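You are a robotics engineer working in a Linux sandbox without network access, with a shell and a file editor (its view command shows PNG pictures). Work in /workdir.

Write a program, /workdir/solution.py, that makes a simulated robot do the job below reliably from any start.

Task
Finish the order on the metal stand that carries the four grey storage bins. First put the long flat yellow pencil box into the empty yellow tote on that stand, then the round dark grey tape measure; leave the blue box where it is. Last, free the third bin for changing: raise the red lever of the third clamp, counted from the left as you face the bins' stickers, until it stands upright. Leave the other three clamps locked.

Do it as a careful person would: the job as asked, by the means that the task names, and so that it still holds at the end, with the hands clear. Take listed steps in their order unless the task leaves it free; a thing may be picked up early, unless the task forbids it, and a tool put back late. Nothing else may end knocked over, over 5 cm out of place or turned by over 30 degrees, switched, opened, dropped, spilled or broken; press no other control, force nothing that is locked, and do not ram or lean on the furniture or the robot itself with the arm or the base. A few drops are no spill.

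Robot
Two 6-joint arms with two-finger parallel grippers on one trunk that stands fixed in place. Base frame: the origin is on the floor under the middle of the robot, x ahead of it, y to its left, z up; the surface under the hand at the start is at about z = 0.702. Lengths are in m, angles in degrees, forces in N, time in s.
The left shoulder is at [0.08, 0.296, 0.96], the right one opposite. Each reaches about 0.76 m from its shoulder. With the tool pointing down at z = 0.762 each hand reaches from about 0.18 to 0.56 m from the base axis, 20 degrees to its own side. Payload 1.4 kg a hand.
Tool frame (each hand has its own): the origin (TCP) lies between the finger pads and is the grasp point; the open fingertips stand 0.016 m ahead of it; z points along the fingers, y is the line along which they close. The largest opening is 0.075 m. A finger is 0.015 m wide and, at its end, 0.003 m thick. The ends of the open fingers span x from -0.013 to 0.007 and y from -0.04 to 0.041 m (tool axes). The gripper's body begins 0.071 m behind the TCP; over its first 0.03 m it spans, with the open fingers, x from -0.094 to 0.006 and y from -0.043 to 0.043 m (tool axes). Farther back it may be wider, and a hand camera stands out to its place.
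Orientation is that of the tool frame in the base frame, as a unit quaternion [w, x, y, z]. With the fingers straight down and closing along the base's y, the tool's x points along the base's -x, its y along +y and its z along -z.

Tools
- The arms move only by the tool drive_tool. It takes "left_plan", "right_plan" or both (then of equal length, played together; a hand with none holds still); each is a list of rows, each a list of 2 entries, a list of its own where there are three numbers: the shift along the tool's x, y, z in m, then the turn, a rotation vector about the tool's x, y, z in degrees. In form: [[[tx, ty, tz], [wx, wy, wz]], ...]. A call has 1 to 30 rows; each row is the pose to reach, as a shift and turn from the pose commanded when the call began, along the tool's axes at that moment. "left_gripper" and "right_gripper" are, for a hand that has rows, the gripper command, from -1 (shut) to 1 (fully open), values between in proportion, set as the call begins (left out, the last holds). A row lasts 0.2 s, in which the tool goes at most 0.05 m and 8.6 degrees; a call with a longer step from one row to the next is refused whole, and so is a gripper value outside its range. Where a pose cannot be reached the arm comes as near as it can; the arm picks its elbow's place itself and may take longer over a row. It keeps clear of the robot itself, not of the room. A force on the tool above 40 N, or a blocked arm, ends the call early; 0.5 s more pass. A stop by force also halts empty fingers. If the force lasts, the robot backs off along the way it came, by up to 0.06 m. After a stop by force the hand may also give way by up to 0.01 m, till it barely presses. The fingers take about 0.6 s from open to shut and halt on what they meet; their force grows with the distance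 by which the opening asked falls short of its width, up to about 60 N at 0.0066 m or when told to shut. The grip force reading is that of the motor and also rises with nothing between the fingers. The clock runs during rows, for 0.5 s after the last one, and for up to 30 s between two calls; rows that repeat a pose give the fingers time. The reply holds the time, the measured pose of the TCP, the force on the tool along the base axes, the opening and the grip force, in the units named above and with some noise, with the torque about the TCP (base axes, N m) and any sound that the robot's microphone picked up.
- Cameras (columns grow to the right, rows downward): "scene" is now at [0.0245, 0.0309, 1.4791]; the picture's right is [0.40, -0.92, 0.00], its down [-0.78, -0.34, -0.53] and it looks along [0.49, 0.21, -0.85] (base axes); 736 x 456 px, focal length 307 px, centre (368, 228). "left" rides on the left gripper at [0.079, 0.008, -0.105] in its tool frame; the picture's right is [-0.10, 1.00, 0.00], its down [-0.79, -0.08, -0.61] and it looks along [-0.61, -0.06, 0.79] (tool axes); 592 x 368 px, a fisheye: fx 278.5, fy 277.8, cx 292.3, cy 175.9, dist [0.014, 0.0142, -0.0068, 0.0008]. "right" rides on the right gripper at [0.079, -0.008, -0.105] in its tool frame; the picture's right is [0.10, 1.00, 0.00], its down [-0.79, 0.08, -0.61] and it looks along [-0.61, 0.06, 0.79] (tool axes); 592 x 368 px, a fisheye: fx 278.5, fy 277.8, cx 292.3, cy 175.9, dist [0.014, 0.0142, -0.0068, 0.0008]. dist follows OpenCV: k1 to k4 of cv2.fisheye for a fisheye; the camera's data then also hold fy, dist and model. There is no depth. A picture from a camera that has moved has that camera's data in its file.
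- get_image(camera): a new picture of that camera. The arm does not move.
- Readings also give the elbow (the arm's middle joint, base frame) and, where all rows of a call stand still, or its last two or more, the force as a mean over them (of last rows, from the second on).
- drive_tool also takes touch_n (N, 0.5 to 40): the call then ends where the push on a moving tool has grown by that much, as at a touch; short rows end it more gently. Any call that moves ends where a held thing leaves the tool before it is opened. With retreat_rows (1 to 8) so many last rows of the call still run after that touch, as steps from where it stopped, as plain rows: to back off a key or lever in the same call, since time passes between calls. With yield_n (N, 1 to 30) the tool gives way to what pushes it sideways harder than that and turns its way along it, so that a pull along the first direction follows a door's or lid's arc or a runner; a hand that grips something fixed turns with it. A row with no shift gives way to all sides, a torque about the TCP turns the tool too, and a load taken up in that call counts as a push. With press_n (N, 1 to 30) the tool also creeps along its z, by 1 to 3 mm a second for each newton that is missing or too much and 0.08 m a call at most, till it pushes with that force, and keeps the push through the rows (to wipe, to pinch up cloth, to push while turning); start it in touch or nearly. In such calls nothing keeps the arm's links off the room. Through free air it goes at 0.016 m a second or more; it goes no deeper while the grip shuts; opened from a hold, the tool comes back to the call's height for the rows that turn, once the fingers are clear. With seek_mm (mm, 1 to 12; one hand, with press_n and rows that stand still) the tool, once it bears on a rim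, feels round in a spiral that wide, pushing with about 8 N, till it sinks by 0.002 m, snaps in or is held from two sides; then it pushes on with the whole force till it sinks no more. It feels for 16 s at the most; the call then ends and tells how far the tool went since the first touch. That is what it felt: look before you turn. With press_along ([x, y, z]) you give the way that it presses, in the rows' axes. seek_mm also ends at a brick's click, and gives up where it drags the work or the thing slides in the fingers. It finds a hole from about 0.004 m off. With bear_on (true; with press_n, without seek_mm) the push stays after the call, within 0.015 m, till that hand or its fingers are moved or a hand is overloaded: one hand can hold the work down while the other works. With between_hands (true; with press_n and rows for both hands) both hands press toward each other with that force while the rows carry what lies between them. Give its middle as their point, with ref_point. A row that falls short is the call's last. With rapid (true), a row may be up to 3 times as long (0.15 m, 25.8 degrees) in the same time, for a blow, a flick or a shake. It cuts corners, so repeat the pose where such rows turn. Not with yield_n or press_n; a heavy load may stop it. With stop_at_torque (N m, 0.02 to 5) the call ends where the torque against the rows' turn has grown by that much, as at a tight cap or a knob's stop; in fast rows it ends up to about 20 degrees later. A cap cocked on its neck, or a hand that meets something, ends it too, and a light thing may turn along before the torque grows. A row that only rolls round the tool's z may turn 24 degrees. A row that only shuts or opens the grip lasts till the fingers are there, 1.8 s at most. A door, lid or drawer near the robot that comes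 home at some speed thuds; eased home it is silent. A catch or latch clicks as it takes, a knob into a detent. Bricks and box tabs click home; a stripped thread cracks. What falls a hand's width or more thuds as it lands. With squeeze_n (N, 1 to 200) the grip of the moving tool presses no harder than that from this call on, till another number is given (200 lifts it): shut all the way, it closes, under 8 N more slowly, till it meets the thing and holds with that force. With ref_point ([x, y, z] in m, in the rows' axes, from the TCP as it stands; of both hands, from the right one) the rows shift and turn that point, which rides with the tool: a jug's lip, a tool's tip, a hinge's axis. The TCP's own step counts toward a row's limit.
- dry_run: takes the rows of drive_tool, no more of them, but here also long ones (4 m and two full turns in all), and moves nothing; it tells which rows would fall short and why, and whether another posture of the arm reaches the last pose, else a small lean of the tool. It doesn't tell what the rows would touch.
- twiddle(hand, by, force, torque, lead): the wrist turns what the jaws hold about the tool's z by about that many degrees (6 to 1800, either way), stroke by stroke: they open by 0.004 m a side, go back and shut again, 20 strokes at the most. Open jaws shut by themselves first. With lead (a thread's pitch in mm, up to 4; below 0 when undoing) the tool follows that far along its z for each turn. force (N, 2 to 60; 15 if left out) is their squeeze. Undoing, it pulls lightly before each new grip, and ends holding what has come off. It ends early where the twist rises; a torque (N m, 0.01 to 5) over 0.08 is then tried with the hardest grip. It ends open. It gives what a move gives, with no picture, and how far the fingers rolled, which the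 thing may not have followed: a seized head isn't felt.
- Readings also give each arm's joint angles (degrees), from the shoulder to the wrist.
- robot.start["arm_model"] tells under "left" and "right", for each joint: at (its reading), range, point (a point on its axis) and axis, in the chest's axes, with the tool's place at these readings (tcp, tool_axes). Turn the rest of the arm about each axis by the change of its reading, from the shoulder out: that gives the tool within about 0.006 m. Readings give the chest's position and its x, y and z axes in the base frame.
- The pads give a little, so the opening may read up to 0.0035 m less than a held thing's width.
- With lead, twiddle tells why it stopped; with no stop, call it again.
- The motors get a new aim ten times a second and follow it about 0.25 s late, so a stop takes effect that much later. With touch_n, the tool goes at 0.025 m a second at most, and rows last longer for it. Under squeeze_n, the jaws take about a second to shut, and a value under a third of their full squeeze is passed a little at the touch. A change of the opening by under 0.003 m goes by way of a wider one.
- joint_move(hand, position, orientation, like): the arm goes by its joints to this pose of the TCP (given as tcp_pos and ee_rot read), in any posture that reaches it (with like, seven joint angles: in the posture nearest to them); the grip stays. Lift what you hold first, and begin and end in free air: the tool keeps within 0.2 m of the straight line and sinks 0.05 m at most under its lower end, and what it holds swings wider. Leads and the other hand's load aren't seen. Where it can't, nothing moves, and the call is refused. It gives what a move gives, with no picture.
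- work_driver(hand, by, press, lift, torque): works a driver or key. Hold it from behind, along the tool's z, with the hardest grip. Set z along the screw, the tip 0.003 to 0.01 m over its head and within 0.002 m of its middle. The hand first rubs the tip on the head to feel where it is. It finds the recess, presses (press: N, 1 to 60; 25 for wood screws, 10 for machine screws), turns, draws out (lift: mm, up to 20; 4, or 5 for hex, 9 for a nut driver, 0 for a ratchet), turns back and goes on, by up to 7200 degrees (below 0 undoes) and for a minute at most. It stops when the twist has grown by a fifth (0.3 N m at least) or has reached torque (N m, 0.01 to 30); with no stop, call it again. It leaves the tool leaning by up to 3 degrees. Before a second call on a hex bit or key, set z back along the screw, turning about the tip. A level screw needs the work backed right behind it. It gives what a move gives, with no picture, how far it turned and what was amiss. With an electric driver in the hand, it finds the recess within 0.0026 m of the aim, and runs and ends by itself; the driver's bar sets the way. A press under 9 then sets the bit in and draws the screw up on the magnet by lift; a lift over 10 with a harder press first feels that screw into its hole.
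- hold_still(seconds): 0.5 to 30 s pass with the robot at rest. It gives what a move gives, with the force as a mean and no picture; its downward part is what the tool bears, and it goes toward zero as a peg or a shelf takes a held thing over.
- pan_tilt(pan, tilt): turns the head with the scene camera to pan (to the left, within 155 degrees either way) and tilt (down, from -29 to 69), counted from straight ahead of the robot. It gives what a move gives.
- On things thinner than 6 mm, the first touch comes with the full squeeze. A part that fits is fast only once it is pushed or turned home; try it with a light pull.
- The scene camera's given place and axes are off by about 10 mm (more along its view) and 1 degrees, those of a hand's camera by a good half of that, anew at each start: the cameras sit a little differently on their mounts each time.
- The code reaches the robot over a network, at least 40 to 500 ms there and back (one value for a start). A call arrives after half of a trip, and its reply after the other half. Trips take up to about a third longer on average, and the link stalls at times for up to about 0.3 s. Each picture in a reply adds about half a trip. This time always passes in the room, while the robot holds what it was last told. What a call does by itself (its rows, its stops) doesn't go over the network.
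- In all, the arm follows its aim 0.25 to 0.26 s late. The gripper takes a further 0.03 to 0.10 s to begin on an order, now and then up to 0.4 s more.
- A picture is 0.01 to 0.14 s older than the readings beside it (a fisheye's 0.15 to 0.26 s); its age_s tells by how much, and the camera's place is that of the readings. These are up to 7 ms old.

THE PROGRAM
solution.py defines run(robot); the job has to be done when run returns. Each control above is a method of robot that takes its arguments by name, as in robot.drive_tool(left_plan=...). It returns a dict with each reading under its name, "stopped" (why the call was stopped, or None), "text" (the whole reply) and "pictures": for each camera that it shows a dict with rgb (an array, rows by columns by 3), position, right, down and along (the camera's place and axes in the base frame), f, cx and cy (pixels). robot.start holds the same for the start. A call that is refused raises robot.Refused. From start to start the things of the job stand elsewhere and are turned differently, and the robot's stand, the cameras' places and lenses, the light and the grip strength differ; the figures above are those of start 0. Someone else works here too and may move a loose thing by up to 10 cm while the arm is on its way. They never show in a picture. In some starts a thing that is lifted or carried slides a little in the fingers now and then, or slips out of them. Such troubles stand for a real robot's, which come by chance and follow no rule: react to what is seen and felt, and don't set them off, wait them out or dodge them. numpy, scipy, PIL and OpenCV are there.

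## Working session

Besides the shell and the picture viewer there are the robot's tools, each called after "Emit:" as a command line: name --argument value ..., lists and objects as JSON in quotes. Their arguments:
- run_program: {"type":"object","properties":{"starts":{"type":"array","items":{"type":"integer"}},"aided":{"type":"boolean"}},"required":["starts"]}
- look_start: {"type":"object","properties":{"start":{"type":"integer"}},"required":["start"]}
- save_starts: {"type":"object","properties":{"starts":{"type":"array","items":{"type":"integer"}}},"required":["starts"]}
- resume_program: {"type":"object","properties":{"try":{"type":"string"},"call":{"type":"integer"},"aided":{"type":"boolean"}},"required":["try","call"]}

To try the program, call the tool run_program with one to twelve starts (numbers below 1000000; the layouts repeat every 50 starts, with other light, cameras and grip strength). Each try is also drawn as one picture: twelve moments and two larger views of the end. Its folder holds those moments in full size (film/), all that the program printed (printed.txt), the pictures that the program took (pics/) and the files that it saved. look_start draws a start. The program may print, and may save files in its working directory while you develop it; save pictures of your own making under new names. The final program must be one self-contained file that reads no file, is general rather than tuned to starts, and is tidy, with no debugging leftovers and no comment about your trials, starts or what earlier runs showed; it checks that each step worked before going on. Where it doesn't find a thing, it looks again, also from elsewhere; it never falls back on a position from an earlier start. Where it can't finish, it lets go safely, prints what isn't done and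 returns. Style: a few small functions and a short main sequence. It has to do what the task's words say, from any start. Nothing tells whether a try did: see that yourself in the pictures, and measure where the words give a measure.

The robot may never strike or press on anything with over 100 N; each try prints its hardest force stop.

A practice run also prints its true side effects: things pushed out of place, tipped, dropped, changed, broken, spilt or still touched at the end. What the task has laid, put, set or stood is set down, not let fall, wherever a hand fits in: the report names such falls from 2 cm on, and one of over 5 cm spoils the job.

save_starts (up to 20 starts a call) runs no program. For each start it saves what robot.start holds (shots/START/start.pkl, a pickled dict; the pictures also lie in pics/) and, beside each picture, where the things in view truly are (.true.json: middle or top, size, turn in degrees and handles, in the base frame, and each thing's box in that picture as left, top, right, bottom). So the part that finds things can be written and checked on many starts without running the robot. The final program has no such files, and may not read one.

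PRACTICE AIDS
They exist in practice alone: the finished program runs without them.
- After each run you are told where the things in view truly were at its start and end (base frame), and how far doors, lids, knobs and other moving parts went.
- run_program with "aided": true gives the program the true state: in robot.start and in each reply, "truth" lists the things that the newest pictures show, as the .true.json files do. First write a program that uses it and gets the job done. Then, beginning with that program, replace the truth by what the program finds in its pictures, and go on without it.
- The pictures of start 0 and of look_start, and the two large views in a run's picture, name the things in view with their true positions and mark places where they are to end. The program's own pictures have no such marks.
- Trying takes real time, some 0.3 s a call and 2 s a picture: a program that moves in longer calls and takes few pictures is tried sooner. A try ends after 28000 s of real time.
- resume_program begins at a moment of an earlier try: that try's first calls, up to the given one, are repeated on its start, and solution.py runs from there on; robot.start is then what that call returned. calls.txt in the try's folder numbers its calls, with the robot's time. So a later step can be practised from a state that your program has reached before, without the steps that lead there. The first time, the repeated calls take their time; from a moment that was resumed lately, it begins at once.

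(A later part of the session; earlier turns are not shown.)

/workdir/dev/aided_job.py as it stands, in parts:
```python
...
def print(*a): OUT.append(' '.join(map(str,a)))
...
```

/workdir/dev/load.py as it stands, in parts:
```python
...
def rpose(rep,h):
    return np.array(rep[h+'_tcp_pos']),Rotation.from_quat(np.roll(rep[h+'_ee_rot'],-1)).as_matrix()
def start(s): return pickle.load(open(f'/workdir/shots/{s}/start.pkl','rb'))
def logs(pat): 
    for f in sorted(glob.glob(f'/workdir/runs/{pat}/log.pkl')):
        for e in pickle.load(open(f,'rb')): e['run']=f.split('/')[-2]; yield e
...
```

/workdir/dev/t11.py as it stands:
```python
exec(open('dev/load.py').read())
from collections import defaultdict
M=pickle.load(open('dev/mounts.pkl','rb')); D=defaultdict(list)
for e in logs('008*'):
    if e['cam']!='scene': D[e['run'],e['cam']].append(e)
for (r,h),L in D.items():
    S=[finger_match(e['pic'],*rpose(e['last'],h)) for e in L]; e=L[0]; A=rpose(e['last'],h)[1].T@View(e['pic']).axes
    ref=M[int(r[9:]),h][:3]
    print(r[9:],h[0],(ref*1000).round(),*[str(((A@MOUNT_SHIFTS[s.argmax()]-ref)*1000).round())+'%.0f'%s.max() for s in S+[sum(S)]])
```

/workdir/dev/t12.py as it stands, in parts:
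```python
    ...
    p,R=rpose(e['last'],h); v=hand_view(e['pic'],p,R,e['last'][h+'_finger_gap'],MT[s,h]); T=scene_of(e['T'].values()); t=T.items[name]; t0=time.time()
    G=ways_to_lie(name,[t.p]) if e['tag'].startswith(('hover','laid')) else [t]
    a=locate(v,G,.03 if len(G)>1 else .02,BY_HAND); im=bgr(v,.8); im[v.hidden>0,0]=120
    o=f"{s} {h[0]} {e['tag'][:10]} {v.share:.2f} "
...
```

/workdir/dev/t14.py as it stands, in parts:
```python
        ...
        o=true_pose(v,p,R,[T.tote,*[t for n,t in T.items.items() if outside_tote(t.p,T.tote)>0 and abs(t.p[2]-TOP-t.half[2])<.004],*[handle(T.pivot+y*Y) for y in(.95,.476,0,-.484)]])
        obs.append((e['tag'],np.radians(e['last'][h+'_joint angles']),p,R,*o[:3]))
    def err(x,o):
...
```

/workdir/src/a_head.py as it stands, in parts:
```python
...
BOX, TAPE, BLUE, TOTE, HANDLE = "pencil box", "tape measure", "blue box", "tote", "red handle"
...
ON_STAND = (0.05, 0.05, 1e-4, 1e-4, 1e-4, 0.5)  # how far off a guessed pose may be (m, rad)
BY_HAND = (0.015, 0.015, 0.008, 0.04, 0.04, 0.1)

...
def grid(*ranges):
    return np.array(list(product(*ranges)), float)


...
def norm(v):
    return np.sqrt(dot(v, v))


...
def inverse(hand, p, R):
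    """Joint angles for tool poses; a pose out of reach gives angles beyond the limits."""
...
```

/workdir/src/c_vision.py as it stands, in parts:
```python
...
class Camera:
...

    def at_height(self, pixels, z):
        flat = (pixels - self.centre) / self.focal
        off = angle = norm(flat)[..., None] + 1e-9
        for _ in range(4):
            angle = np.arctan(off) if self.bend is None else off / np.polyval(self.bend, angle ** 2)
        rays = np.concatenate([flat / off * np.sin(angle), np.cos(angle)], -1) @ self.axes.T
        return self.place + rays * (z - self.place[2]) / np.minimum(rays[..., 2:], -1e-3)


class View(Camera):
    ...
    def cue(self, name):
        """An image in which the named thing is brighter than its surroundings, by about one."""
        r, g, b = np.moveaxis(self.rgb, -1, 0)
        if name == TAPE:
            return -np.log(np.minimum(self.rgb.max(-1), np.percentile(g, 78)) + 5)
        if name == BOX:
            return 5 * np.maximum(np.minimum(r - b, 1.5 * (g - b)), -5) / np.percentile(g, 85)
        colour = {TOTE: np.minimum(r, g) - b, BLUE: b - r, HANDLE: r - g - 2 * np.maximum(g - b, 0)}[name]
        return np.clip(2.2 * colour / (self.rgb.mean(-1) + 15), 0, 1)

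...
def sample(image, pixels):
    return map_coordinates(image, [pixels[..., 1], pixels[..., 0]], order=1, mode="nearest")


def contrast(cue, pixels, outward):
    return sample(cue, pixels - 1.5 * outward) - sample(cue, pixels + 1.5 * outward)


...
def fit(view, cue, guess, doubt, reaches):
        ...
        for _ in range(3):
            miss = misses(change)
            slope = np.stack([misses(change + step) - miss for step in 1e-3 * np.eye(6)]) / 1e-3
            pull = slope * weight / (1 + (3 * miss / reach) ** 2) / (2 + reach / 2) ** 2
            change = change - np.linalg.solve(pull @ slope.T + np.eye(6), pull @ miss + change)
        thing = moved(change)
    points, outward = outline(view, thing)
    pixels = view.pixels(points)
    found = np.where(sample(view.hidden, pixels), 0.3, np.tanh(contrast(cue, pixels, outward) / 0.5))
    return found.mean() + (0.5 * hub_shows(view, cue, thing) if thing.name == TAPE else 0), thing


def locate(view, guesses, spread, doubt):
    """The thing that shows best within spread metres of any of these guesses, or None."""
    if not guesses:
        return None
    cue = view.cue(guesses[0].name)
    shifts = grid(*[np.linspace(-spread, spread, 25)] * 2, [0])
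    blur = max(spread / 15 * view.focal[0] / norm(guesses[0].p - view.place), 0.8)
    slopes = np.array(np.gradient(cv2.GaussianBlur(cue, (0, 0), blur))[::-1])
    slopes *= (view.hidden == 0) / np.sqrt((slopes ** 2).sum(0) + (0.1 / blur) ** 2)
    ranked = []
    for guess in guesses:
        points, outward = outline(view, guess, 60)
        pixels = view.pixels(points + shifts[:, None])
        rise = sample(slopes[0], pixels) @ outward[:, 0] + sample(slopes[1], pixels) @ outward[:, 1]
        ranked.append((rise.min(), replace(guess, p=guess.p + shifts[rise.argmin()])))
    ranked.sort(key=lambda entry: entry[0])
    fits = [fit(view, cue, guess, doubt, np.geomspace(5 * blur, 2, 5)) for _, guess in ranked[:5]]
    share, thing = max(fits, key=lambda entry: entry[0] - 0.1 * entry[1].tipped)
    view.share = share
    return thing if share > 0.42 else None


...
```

```bash
cd /workdir && sed -i "s/np.radians(e\['last'\]\[h+'_joint angles'\])/inverse(h,p,R)/" dev/t14.py && python3 dev/t14.py; python3 - <<'E'
exec(open('/workdir/dev/load.py').read())
for e in logs('007_start8'):
    if e['cam']=='left' and e['tag'].startswith('hover'): print(e['last']['left_joint angles'],np.degrees(inverse('left',*rpose(e['last'],'left'))).round(1))
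E
```

```text
8 left [ 0.4  3.8 -5.8  6.6  3.8  3.9]
    hover pen [-53.  66.  37.  55.  -9.  24.] [ -9. -21.  11.  -7.  -1.   2.] -> [-3. -1. -0. -1. -2.  0.] sd 0.7
    near penc [-54.  74.  37.  50.  -9.  25.] [ -8. -24.   9.  -7.   0.   2.] -> [-1. -3. -1. -1. -1.  0.] sd 1.7
    hover tap [-43.  69.  30.  75.  13.  97.] [  0. -14.   3.  -7.  -2.   2.] -> [ 1.  3. -1. -0. -0. -1.] sd 0.9
    near tape [-43.  70.  39.  67.  14.  97.] [ -3. -11.   4.  -7.  -2.   2.] -> [-1.  5.  1. -0. -1. -1.] sd 0.8
    over tape [ -5.  26.  62.  80. -11. -57.] [ 4. -1. 10. -3. -3.  3.] -> [-2. 14.  5.  2.  0.  0.] sd 1.5
19 left [ 0.5  3.7 -6.5  5.9  2.1  2.8]
    start [ -0.   8. 118.  53.   0.   0.] [ -4. -12.  -5.  -2.  -4.   2.] -> [ 4. -1.  6.  0. -1. -0.] sd 0.6
    hover pen [ -45.   69.   30.   74.   15. -102.] [  2. -14.   4.  -5.  -2.   2.] -> [ 2.  1. -2. -0. -1. -0.] sd 0.8
    near penc [ -44.   77.   29.   69.   15. -103.] [  2. -16.   4.  -5.  -2.   2.] -> [ 1.  0. -2. -0. -1. -0.] sd 1.0
    hover tap [-52.  67.  40.  65.  20. 108.] [-9. -7. -2. -6. -3.  2.] -> [-5.  2. -4. -1. -3. -0.] sd 1.0
    near tape [-52.  74.  35.  65.  20. 108.] [-7. -9.  0. -5. -3.  2.] -> [-3.  1. -2. -1. -2.  0.] sd 1.1
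    over tape [-13.  40.  45.  81. -17. -58.] [-1. -5. 10. -3. -3.  2.] -> [-3.  6.  6. -0. -2. -0.] sd 0.6
0 left [ 0.  -1.3  2.4 -1.1  0.5 -5.9]
    hover pen [-42.  66.  37.  53.  -6.  15.] [ 5.  1. -1.  1. -2. -6.] -> [ 0.  2. -1.  0.  0.  0.] sd 0.7
    near penc [-42.  74.  37.  49.  -6.  15.] [ 5. -0. -0.  0. -1. -6.] -> [ 1.  0.  1. -0.  1.  0.] sd 2.0
    hover tap [-57.  66.  39.  66.  19.  99.] [-1. -7. -3.  2. -0. -6.] -> [-3.  0. -2. -0. -1. -0.] sd 2.0
    near tape [-57.  69.  43.  60.  20.  99.] [ 0. -8. -2.  2. -0. -6.] -> [-2. -1. -0.  0. -1.  0.] sd 2.0
    over tape [-14.  38.  49.  82.  18.  72.] [ 3. -0.  6.  2.  2. -6.] -> [-4.  1.  4.  1.  0. -1.] sd 4.9
5 right [ 0.1 -2.5  4.3 -3.7  0.5 -2.6]
    start [ 0. 27. 95. 58.  0. -0.] [ 0.  1. -1. -0.  4. -3.] -> [-5.  1. -5. -0.  2. -0.] sd 0.7
    hover pen [12. 62. 45. 61. -7. 31.] [ 2. -0. -4. -0.  2. -3.] -> [ 2.  1. -1. -0.  1.  0.] sd 0.8
    near penc [12. 66. 52. 50. -8. 31.] [ 2.  0. -3. -0.  3. -3.] -> [ 1.  1.  0. -0.  1. -0.] sd 0.6
    laid penc [43. 71. 35. 61. -1.  3.] [-0. -5.  4. -1.  2. -2.] -> [ 2. -3.  7.  0.  1.  1.] sd 0.6
    risen [ 0. 20. 74. 81.  0. -0.] [ 1. -0. -2. -0.  3. -3.] -> [-0.  0. -7.  0.  1. -0.] sd 0.8
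1 left [-0.2  1.2 -1.9  2.   1.5 -1.2]
    start [-0. 27. 93. 61.  0. -0.] [-4.  6. -4. -2. -2. -1.] -> [-4.  8. -2.  0. -1. -0.] sd 1.2
    hover pen [-37.  60.  47.  58.   4. -18.] [ 2. -1.  1. -2. -0. -1.] -> [ 1.  1. -0. -0.  0. -0.] sd 0.6
    near penc [-37.  66.  53.  48.   4. -18.] [ 1. -2.  1. -2. -0. -1.] -> [ 1. -0. -0. -0.  0.  0.] sd 0.3
    hover tap [-49.  68.  28.  77.  -2.  18.] [-2. -4.  1. -3.  0. -1.] -> [-4. -0.  0. -1.  0. -0.] sd 0.8
    near tape [-49.  68.  38.  67.  -2.  18.] [-1. -4.  2. -3.  0. -1.] -> [-2. -0.  1. -1.  0. -0.] sd 0.6
    over tape [-15.  40.  40.  77.   5. -40.] [11. -1.  3. -1.  0. -1.] -> [10.  2.  1.  1.  1.  1.] sd 1.0
[53.2, 66.5, 0.0, 36.8, 54.7, 80.8, -24.5] [-53.2  66.4  37.   54.6  -9.1  24.4]
[52.6, 68.0, 0.0, 33.5, 58.2, 81.1, -23.5] [-52.6  68.1  33.3  58.4  -8.9  23.4]
[52.4, 67.4, 0.0, 34.4, 57.6, 82.9, -25.4] [-52.4  67.6  34.2  57.7  -7.   25.5]
[51.3, 65.5, 0.0, 38.4, 52.8, 84.3, -21.5] [-51.3  65.7  38.1  52.9  -5.7  21.4]
[50.9, 65.1, 0.0, 38.9, 51.6, 87.4, -20.2] [-50.9  65.1  38.9  51.7  -2.6  20.3]
[42.8, 69.6, 0.0, 29.1, 75.5, 103.4, -97.2] [-42.8  69.4  29.7  75.2  13.4  97.3]
```

```bash
cd /workdir && python3 - <<'E'
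s=open('src/c_vision.py').read()
s=s.replace("shifts = grid(*[np.linspace(-spread, spread, 25)] * 2, [0])","shifts = grid(*[np.linspace(-spread, spread, 25)] * 2, (-0.012, 0, 0.012) if doubt is BY_HAND else [0])")
open('src/c_vision.py','w').write(s)
s=open('src/a_head.py').read()
s=s.replace("BY_HAND = (0.015, 0.015, 0.008, 0.04, 0.04, 0.1)","BY_HAND = (0.02, 0.02, 0.012, 0.05, 0.05, 0.1)")
open('src/a_head.py','w').write(s)
exec(open('dev/load.py').read()); print([j['range'] for j in start(0)['arm_model']['left']['joints']] if 'joints' in start(0)['arm_model']['left'] else start(0)['arm_model']['left'])
E
sed -i 's/.03 if len(G)>1 else .02/.045 if len(G)>1 else .015/; s/else \[t\]$/else [a or t]/' dev/t12.py
python3 dev/t12.py '007_start[81]*' '(hover|near) pencil' | paste - -;  python3 dev/t12.py '00[67]*' '(hover|near) tape' | paste - -; python3 dev/t12.py '00[67]*' 'laid' | paste - -
```

```text
{'at': [12.19, 51.23, 0.0, 51.82, 76.63, 89.82, 12.06], 'range': [[-148.0, 173.0], [-88.0, 118.0], [0.0, 0.0], [2.0, 175.0], [-88.0, 88.0], [2.0, 178.0], [-118.0, 118.0]], 'point': [[0.06, 0.3, -0.0409], [0.0795, 0.2958, 0.0], [0.0795, 0.2958, 0.0], [0.2807, 0.2523, 0.1653], [0.5273, 0.1991, 0.1684], [0.5663, 0.1907, 0.0947], [0.5279, 0.1989, 0.0592]], 'axis': [[0.0, 0.0, -1.0], [0.2111, 0.9775, 0.0], [0.0, 0.0, 0.0], [0.2111, 0.9775, 0.0], [0.2111, 0.9775, 0.0], [0.9775, -0.2111, 0.0056], [-0.0049, 0.0042, 1.0]], 'slides': [False, False, False, False, False, False, False], 'tcp': [0.4845, 0.1984, -0.0721], 'tool_axes': [[-1.0, 0.0022, -0.0049], [0.0022, 1.0, -0.0042], [0.0049, -0.0042, -1.0]]}
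16 r hover penc 0.75 [ 2.  3. -1.] z1 [ 1. -1.  5.] 0.6s	16 r near penci 0.75 [ 5. -0.  1.] z-1 [ 1. -2.  5.] 0.0s
16 r hover penc 0.80 [-14.   4.  20.] z-19 [ 3. -1.  4.]* 0.6s	16 r near penci 0.74 [-24.   7.  20.] z-18 [ 4. -1.  5.]* 0.0s
16 l hover penc 0.72 [-16.   1.  11.] z-1 [-0.  1. -1.]* 0.6s	16 l near penci 0.77 [-15.  -0.   9.] z-1 [-0. -1. -1.]* 0.0s
19 l hover penc 0.73 [ 16. -20.  -4.] z3 [ 0. -1.  2.] 0.6s	19 l near penci 0.75 [ 13. -15.  -6.] z4 [ 1. -2.  2.] 0.0s
8 r hover penc 0.79 [ 1. -2.  3.] z-3 [ 0. -0. -0.] 0.6s	8 r near penci 0.80 [ 0. -1.  4.] z-4 [ 0. -0. -0.] 0.0s
8 l hover penc 0.78 [-44. -13.   3.] z15 [0. 2. 1.] 0.6s	8 l near penci 0.86 [-35. -11.  -1.] z13 [0. 5. 2.] 0.0s
8 l hover penc 0.79 [-44. -13.   3.] z14 [0. 2. 1.] 0.6s	8 l near penci 0.85 [-33. -14.  -0.] z12 [0. 5. 2.] 0.0s
8 l hover penc 0.80 [-42. -12.   1.] z14 [0. 2. 2.] 0.6s	8 l near penci 0.82 [-32. -14.  -0.] z11 [0. 5. 2.] 0.0s
8 l hover penc 0.79 [-42. -13.   2.] z14 [0. 2. 2.] 0.6s	8 l near penci 0.83 [-33. -12.  -1.] z12 [0. 5. 2.] 0.0s
8 l hover penc 0.78 [-42. -14.   2.] z13 [0. 1. 1.] 0.6s	8 l near penci 0.81 [-31. -13.  -2.] z12 [0. 5. 3.] 0.0s
1 l hover tape 0.68 [-10.  -6.   5.] z-3 [-1. -0.  2.] 0.6s	1 l near tape  0.65 [-8. -4.  1.] z-0 [-1. -1.  1.] 0.0s
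0 r hover tape 0.77 [ 2. -0.  1.] z-1 [ 0.  0. -2.] 0.6s	0 r near tape  0.72 [2. 0. 2.] z-2 [ 0.  0. -3.] 0.0s
0 r hover tape 0.78 [0. 3. 1.] z-1 [ 0.  0. -3.] 0.6s	0 r near tape  0.77 [1. 3. 5.] z-5 [ 2.  1. -3.] 0.0s
0 l hover tape 0.73 [-1.  3. -0.] z0 [ 1. -0. -5.] 0.6s	0 l near tape  0.77 [-2.  5. -1.] z0 [ 3. -1. -5.] 0.0s
16 r hover tape 0.75 [-0. -0.  4.] z-4 [-1. -0.  7.] 0.6s	16 r near tape  0.74 [ 1. -1.  5.] z-5 [-0. -0.  5.] 0.0s
16 l hover tape 0.45 [-9. -5. -4.] z7 [ 0.  0. -3.] 0.6s	16 l near tape  0.50 [-6. -5. -7.] z8 [ 0. -0. -4.] 0.0s
19 r hover tape 0.32  0.6s	19 r near tape  0.63 [-0.  0. -9.] z8 [-1. -0.  3.] 0.0s
19 l hover tape 0.57 [-7. 13. -5.] z3 [1. 0. 0.] 0.6s	19 l near tape  0.56 [-5. 11. -6.] z4 [2. 0. 1.] 0.0s
24 r hover tape 0.67 [-3.  6.  2.] z-1 [-0.  0. -1.] 0.6s	24 r near tape  0.68 [-2.  4.  1.] z0 [-0.  0. -1.] 0.0s
5 l hover tape 0.46 [ 5. -2.  3.] z-1 [ 3. -1. -5.] 0.6s	5 l near tape  0.58 [ 5. -1.  1.] z-1 [ 4. -1. -3.] 0.0s
8 r hover tape 0.49 [-6.  3. 17.] z-10 [ 2. -0. -4.] 0.6s	8 r near tape  0.53 [-7.  2.  9.] z-4 [ 3. -0. -4.] 0.0s
8 l hover tape 0.63 [-11.  21.  -9.] z8 [ 1. -0.  1.] 0.6s	8 l near tape  0.61 [-10.  13.  -8.] z6 [3. 1. 2.] 0.0s
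1 r laid penci 0.76 [ 1.  8. -1.] z2 [-0.  0. -4.] 0.6s	1 l laid penci 0.72 [-6. -2.  3.] z-2 [ 0. -0. -1.] 0.6s
1 l laid tape  0.36  0.6s	0 r laid tape  0.69 [3. 1. 2.] z-2 [-0.  1. -5.] 0.6s
0 r laid penci 0.72 [-7.  5.  7.] z-2 [ 1.  0. -3.] 0.6s	0 l laid penci 0.70 [-5.  2.  5.] z-4 [-0. -1. -6.] 0.6s
0 r laid tape  0.71 [2. 1. 1.] z-1 [ 0.  1. -3.] 0.6s	0 l laid tape  0.51 [-0. -0. -0.] z-0 [ 1. -1. -6.] 0.5s
16 r laid penci 0.83 [ 5. -3.  2.] z-2 [-0.  0.  5.]* 0.6s	16 l laid penci 0.35  0.6s
16 r laid tape  0.68 [-6. -9. -0.] z0 [ 2. -1.  4.] 0.6s	16 l laid tape  0.42  0.6s
19 l laid penci 0.69 [-16.  -5.   2.] z2 [0. 1. 1.] 0.6s	19 r laid tape  0.63 [-1.  0.  7.] z-5 [ 0.  0. -1.] 0.6s
19 l laid tape  0.43 [ -3. -11.  16.] z-16 [1. 0. 2.] 0.6s	24 r laid penci 0.65 [ 20. -13. -34.] z18 [ 0. -0.  0.]* 0.6s
24 r laid tape  0.37  0.6s	5 r laid penci 0.78 [ 5. -4. -4.] z3 [-0. -2. -3.] 0.6s
5 l laid penci 0.72 [ 1. -2.  2.] z-2 [0. 1. 3.] 0.6s	5 l laid tape  0.44 [ 3. -1.  3.] z-2 [-0. -1.  4.] 0.6s
8 r laid penci 0.79 [-1. -1.  4.] z-4 [ 0. -0. -1.] 0.7s	8 r laid tape  0.50 [-1. -0.  6.] z-4 [ 1. -0. -1.] 0.7s
8 l laid tape  0.51 [ 2. -4.  1.] z-1 [-1.  0.  3.] 0.6s	
```

```bash
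cd /workdir && python3 dev/t12.py '007_start[158]*' '(hover|near) tape' >/dev/null
```

```text
(no output)
```

View /workdir/dev/z.png

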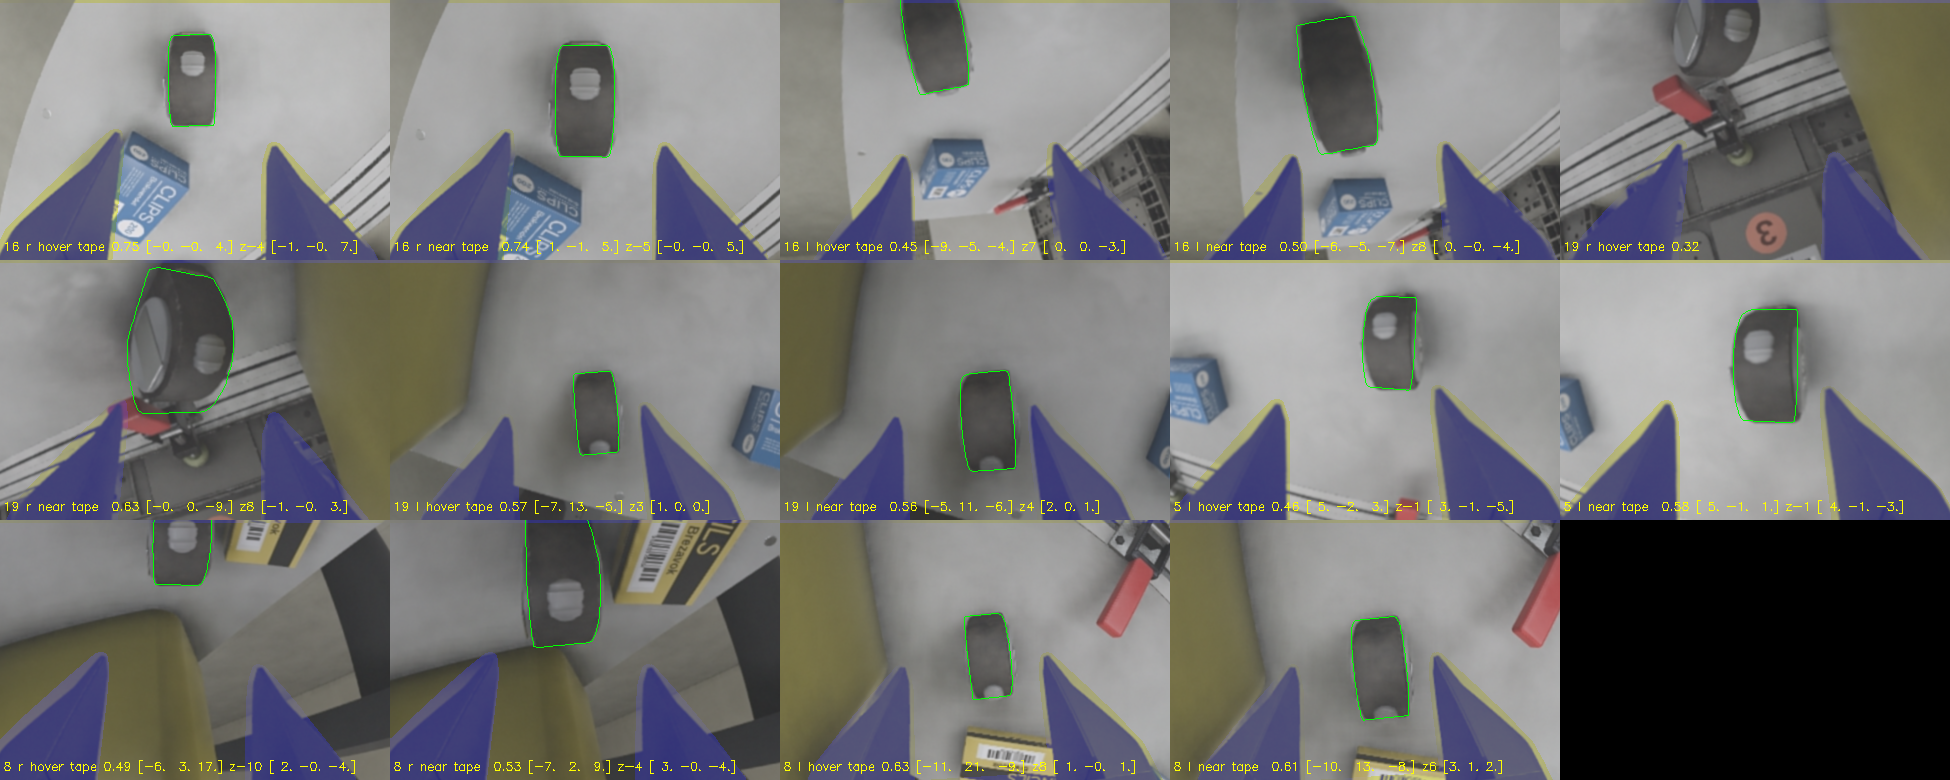

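```bash
cd /workdir && python3 - <<'E'
s=open('src/c_vision.py').read()
s=s.replace("""def contrast(cue, pixels, outward):
    return sample(cue, pixels - 1.5 * outward) - sample(cue, pixels + 1.5 * outward)""","""def contrast(cue, pixels, outward, span=1.5):
    return sample(cue, pixels - span * outward) - sample(cue, pixels + span * outward)""")
s=s.replace("""    found = np.where(sample(view.hidden, pixels), 0.3, np.tanh(contrast(cue, pixels, outward) / 0.5))
""","""    steps = contrast(cue, pixels, outward, max(0.0025 * view.scale(thing.p), 1.5))
    found = np.where(sample(view.hidden, pixels), 0.3, np.tanh(steps / 0.5))
""")
s=s.replace("""    def at_height(self""","""    def scale(self, points):
        \"\"\"Pixels to the metre at these points.\"\"\"
        return self.focal[0] / norm(points - self.place)

    def at_height(self""")
s=s.replace("spread / 15 * view.focal[0] / norm(guesses[0].p - view.place)","spread / 15 * view.scale(guesses[0].p)")
s=s.replace("""        if name == TAPE:
            return -np.log(np.minimum(self.rgb.max(-1), np.percentile(g, 78)) + 5)
""","""        yellow = np.maximum(np.minimum(r, g) - b, 0)
        if name == TAPE:
            light = self.rgb.max(-1) + yellow
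            return -np.log(np.minimum(light, np.percentile(light, 78)) + 5)
""").replace("{TOTE: np.minimum(r, g) - b,","{TOTE: yellow,")
open('src/c_vision.py','w').write(s)
E
python3 dev/t12.py '00[67]*' '(hover|near) tape' | cut -c1-21| paste - - - - - -; python3 dev/t11.py | awk '{print $(NF-3),$(NF-2),$(NF-1),$NF}' | paste - - - - - -;  python3 dev/t7.py '00[678]*' | grep -E 'start8|MISS|FALSE' | sed 's/tote.*tape/ tape/'; python3 dev/t12.py '00[67]*' 'laid' | paste - -
```

```text
1 l hover tape 0.84 [	1 l near tape  0.87 [	0 r hover tape 0.92 [	0 r near tape  0.93 [	0 r hover tape 0.87 [	0 r near tape  0.90 [
0 l hover tape 0.78 [	0 l near tape  0.97 [	16 r hover tape 0.85 	16 r near tape  0.86 	16 l hover tape 0.62 	16 l near tape  0.75 
19 r hover tape 0.41 	19 r near tape  0.64 	19 l hover tape 0.65 	19 l near tape  0.62 	24 r hover tape 0.82 	24 r near tape  0.81 
5 l hover tape 0.64 [	5 l near tape  0.84 [	8 r hover tape 0.53 [	8 r near tape  0.57 [	8 l hover tape 0.67 [	8 l near tape  0.68 [
[ 1. -0. -2.]101	-1.]39 [-0. -0. 1.]112	-1.]22 [0. 0. 0.]107	[ 0. -0. 1.]76	2.]26 [0. 0. 1.]108	1.]41 [0. 0. 0.]120
0.]33 [-0. -0. 1.]107	1.]39 [0. 0. 1.]113	1.]38 [-1. 0. 2.]115	-0.]40 [-0. -1. -0.]119	[ 0. 1. -0.]90	1.]43 [0. 0. 1.]110
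[ 0. -0. 0.]114	-0.]37 [-0. -1. -0.]91	[ 0. -0. 1.]101	[ 0. -0. -0.]116	1.]36 [-0. -1. 1.]100	[ 0. -0. 1.]103
[ 0. -0. -1.]86	[ 0. -0. -1.]103	[ 0. 1. -1.]103	[ 0. -1. -1.]103	-1.]28 [-0. 0. -2.]74	1.]39 [0. 0. 0.]101
start8 [ -6. -19.]  tape [-2.  8.] 1 (0.77) 0.9s
start8 [ -6. -19.]  tape [-5.  8.] -8 (0.81) 0.9s
start8 [ -6. -19.]  tape FALSE (0.58) 0.9s
1 r laid penci 0.77 [ 1.  8. -1.] z2 [-0.  0. -4.] 0.6s	1 l laid penci 0.75 [-6. -2.  3.] z-2 [ 0. -0. -1.] 0.6s
1 l laid tape  0.62 [-0. -1.  1.] z-1 [ 0. -0.  0.] 0.6s	0 r laid tape  0.82 [3. 2. 5.] z-5 [ 0. -0. -3.] 0.7s
0 r laid penci 0.72 [-7.  5.  7.] z-2 [ 1.  0. -3.] 0.7s	0 l laid penci 0.64 [-5.  2.  5.] z-4 [-0. -1. -6.] 0.6s
0 r laid tape  0.92 [ 3. -0. -3.] z3 [-0.  0. -7.] 0.7s	0 l laid tape  0.74 [ 1. -1. -2.] z2 [ 1. -0. -7.] 0.6s
16 r laid penci 0.82 [ 5. -3.  2.] z-2 [-0.  0.  5.]* 0.6s	16 l laid penci 0.38  0.6s
16 r laid tape  0.83 [ -4. -10.  -3.] z3 [2. 0. 2.] 0.6s	16 l laid tape  0.64 [-7.  1.  4.] z0 [-1.  0. -4.] 0.6s
19 l laid penci 0.70 [-16.  -5.   2.] z2 [0. 1. 1.] 0.6s	19 r laid tape  0.78 [-1.  0.  7.] z-5 [ 0.  0. -1.] 0.6s
19 l laid tape  0.67 [ 3. -9.  2.] z-0 [-0.  0.  1.] 0.6s	24 r laid penci 0.65 [ 20. -13. -34.] z18 [ 0. -0.  0.]* 0.6s
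24 r laid tape  0.58 [-17.   4.   1.] z5 [0. 0. 1.] 0.6s	5 r laid penci 0.79 [ 4. -4. -1.] z1 [-0. -1. -3.] 0.6s
5 l laid penci 0.73 [ 1. -2.  2.] z-2 [0. 1. 3.] 0.6s	5 l laid tape  0.73 [5. 1. 0.] z1 [-2. -0.  8.] 0.6s
8 r laid penci 0.79 [-1. -1.  4.] z-4 [ 0. -0. -1.] 0.6s	8 r laid tape  0.66 [-2. -0.  6.] z-4 [ 1. -0. -1.] 0.6s
8 l laid tape  0.73 [ 2. -3.  0.] z0 [0. 1. 5.] 0.6s	
```

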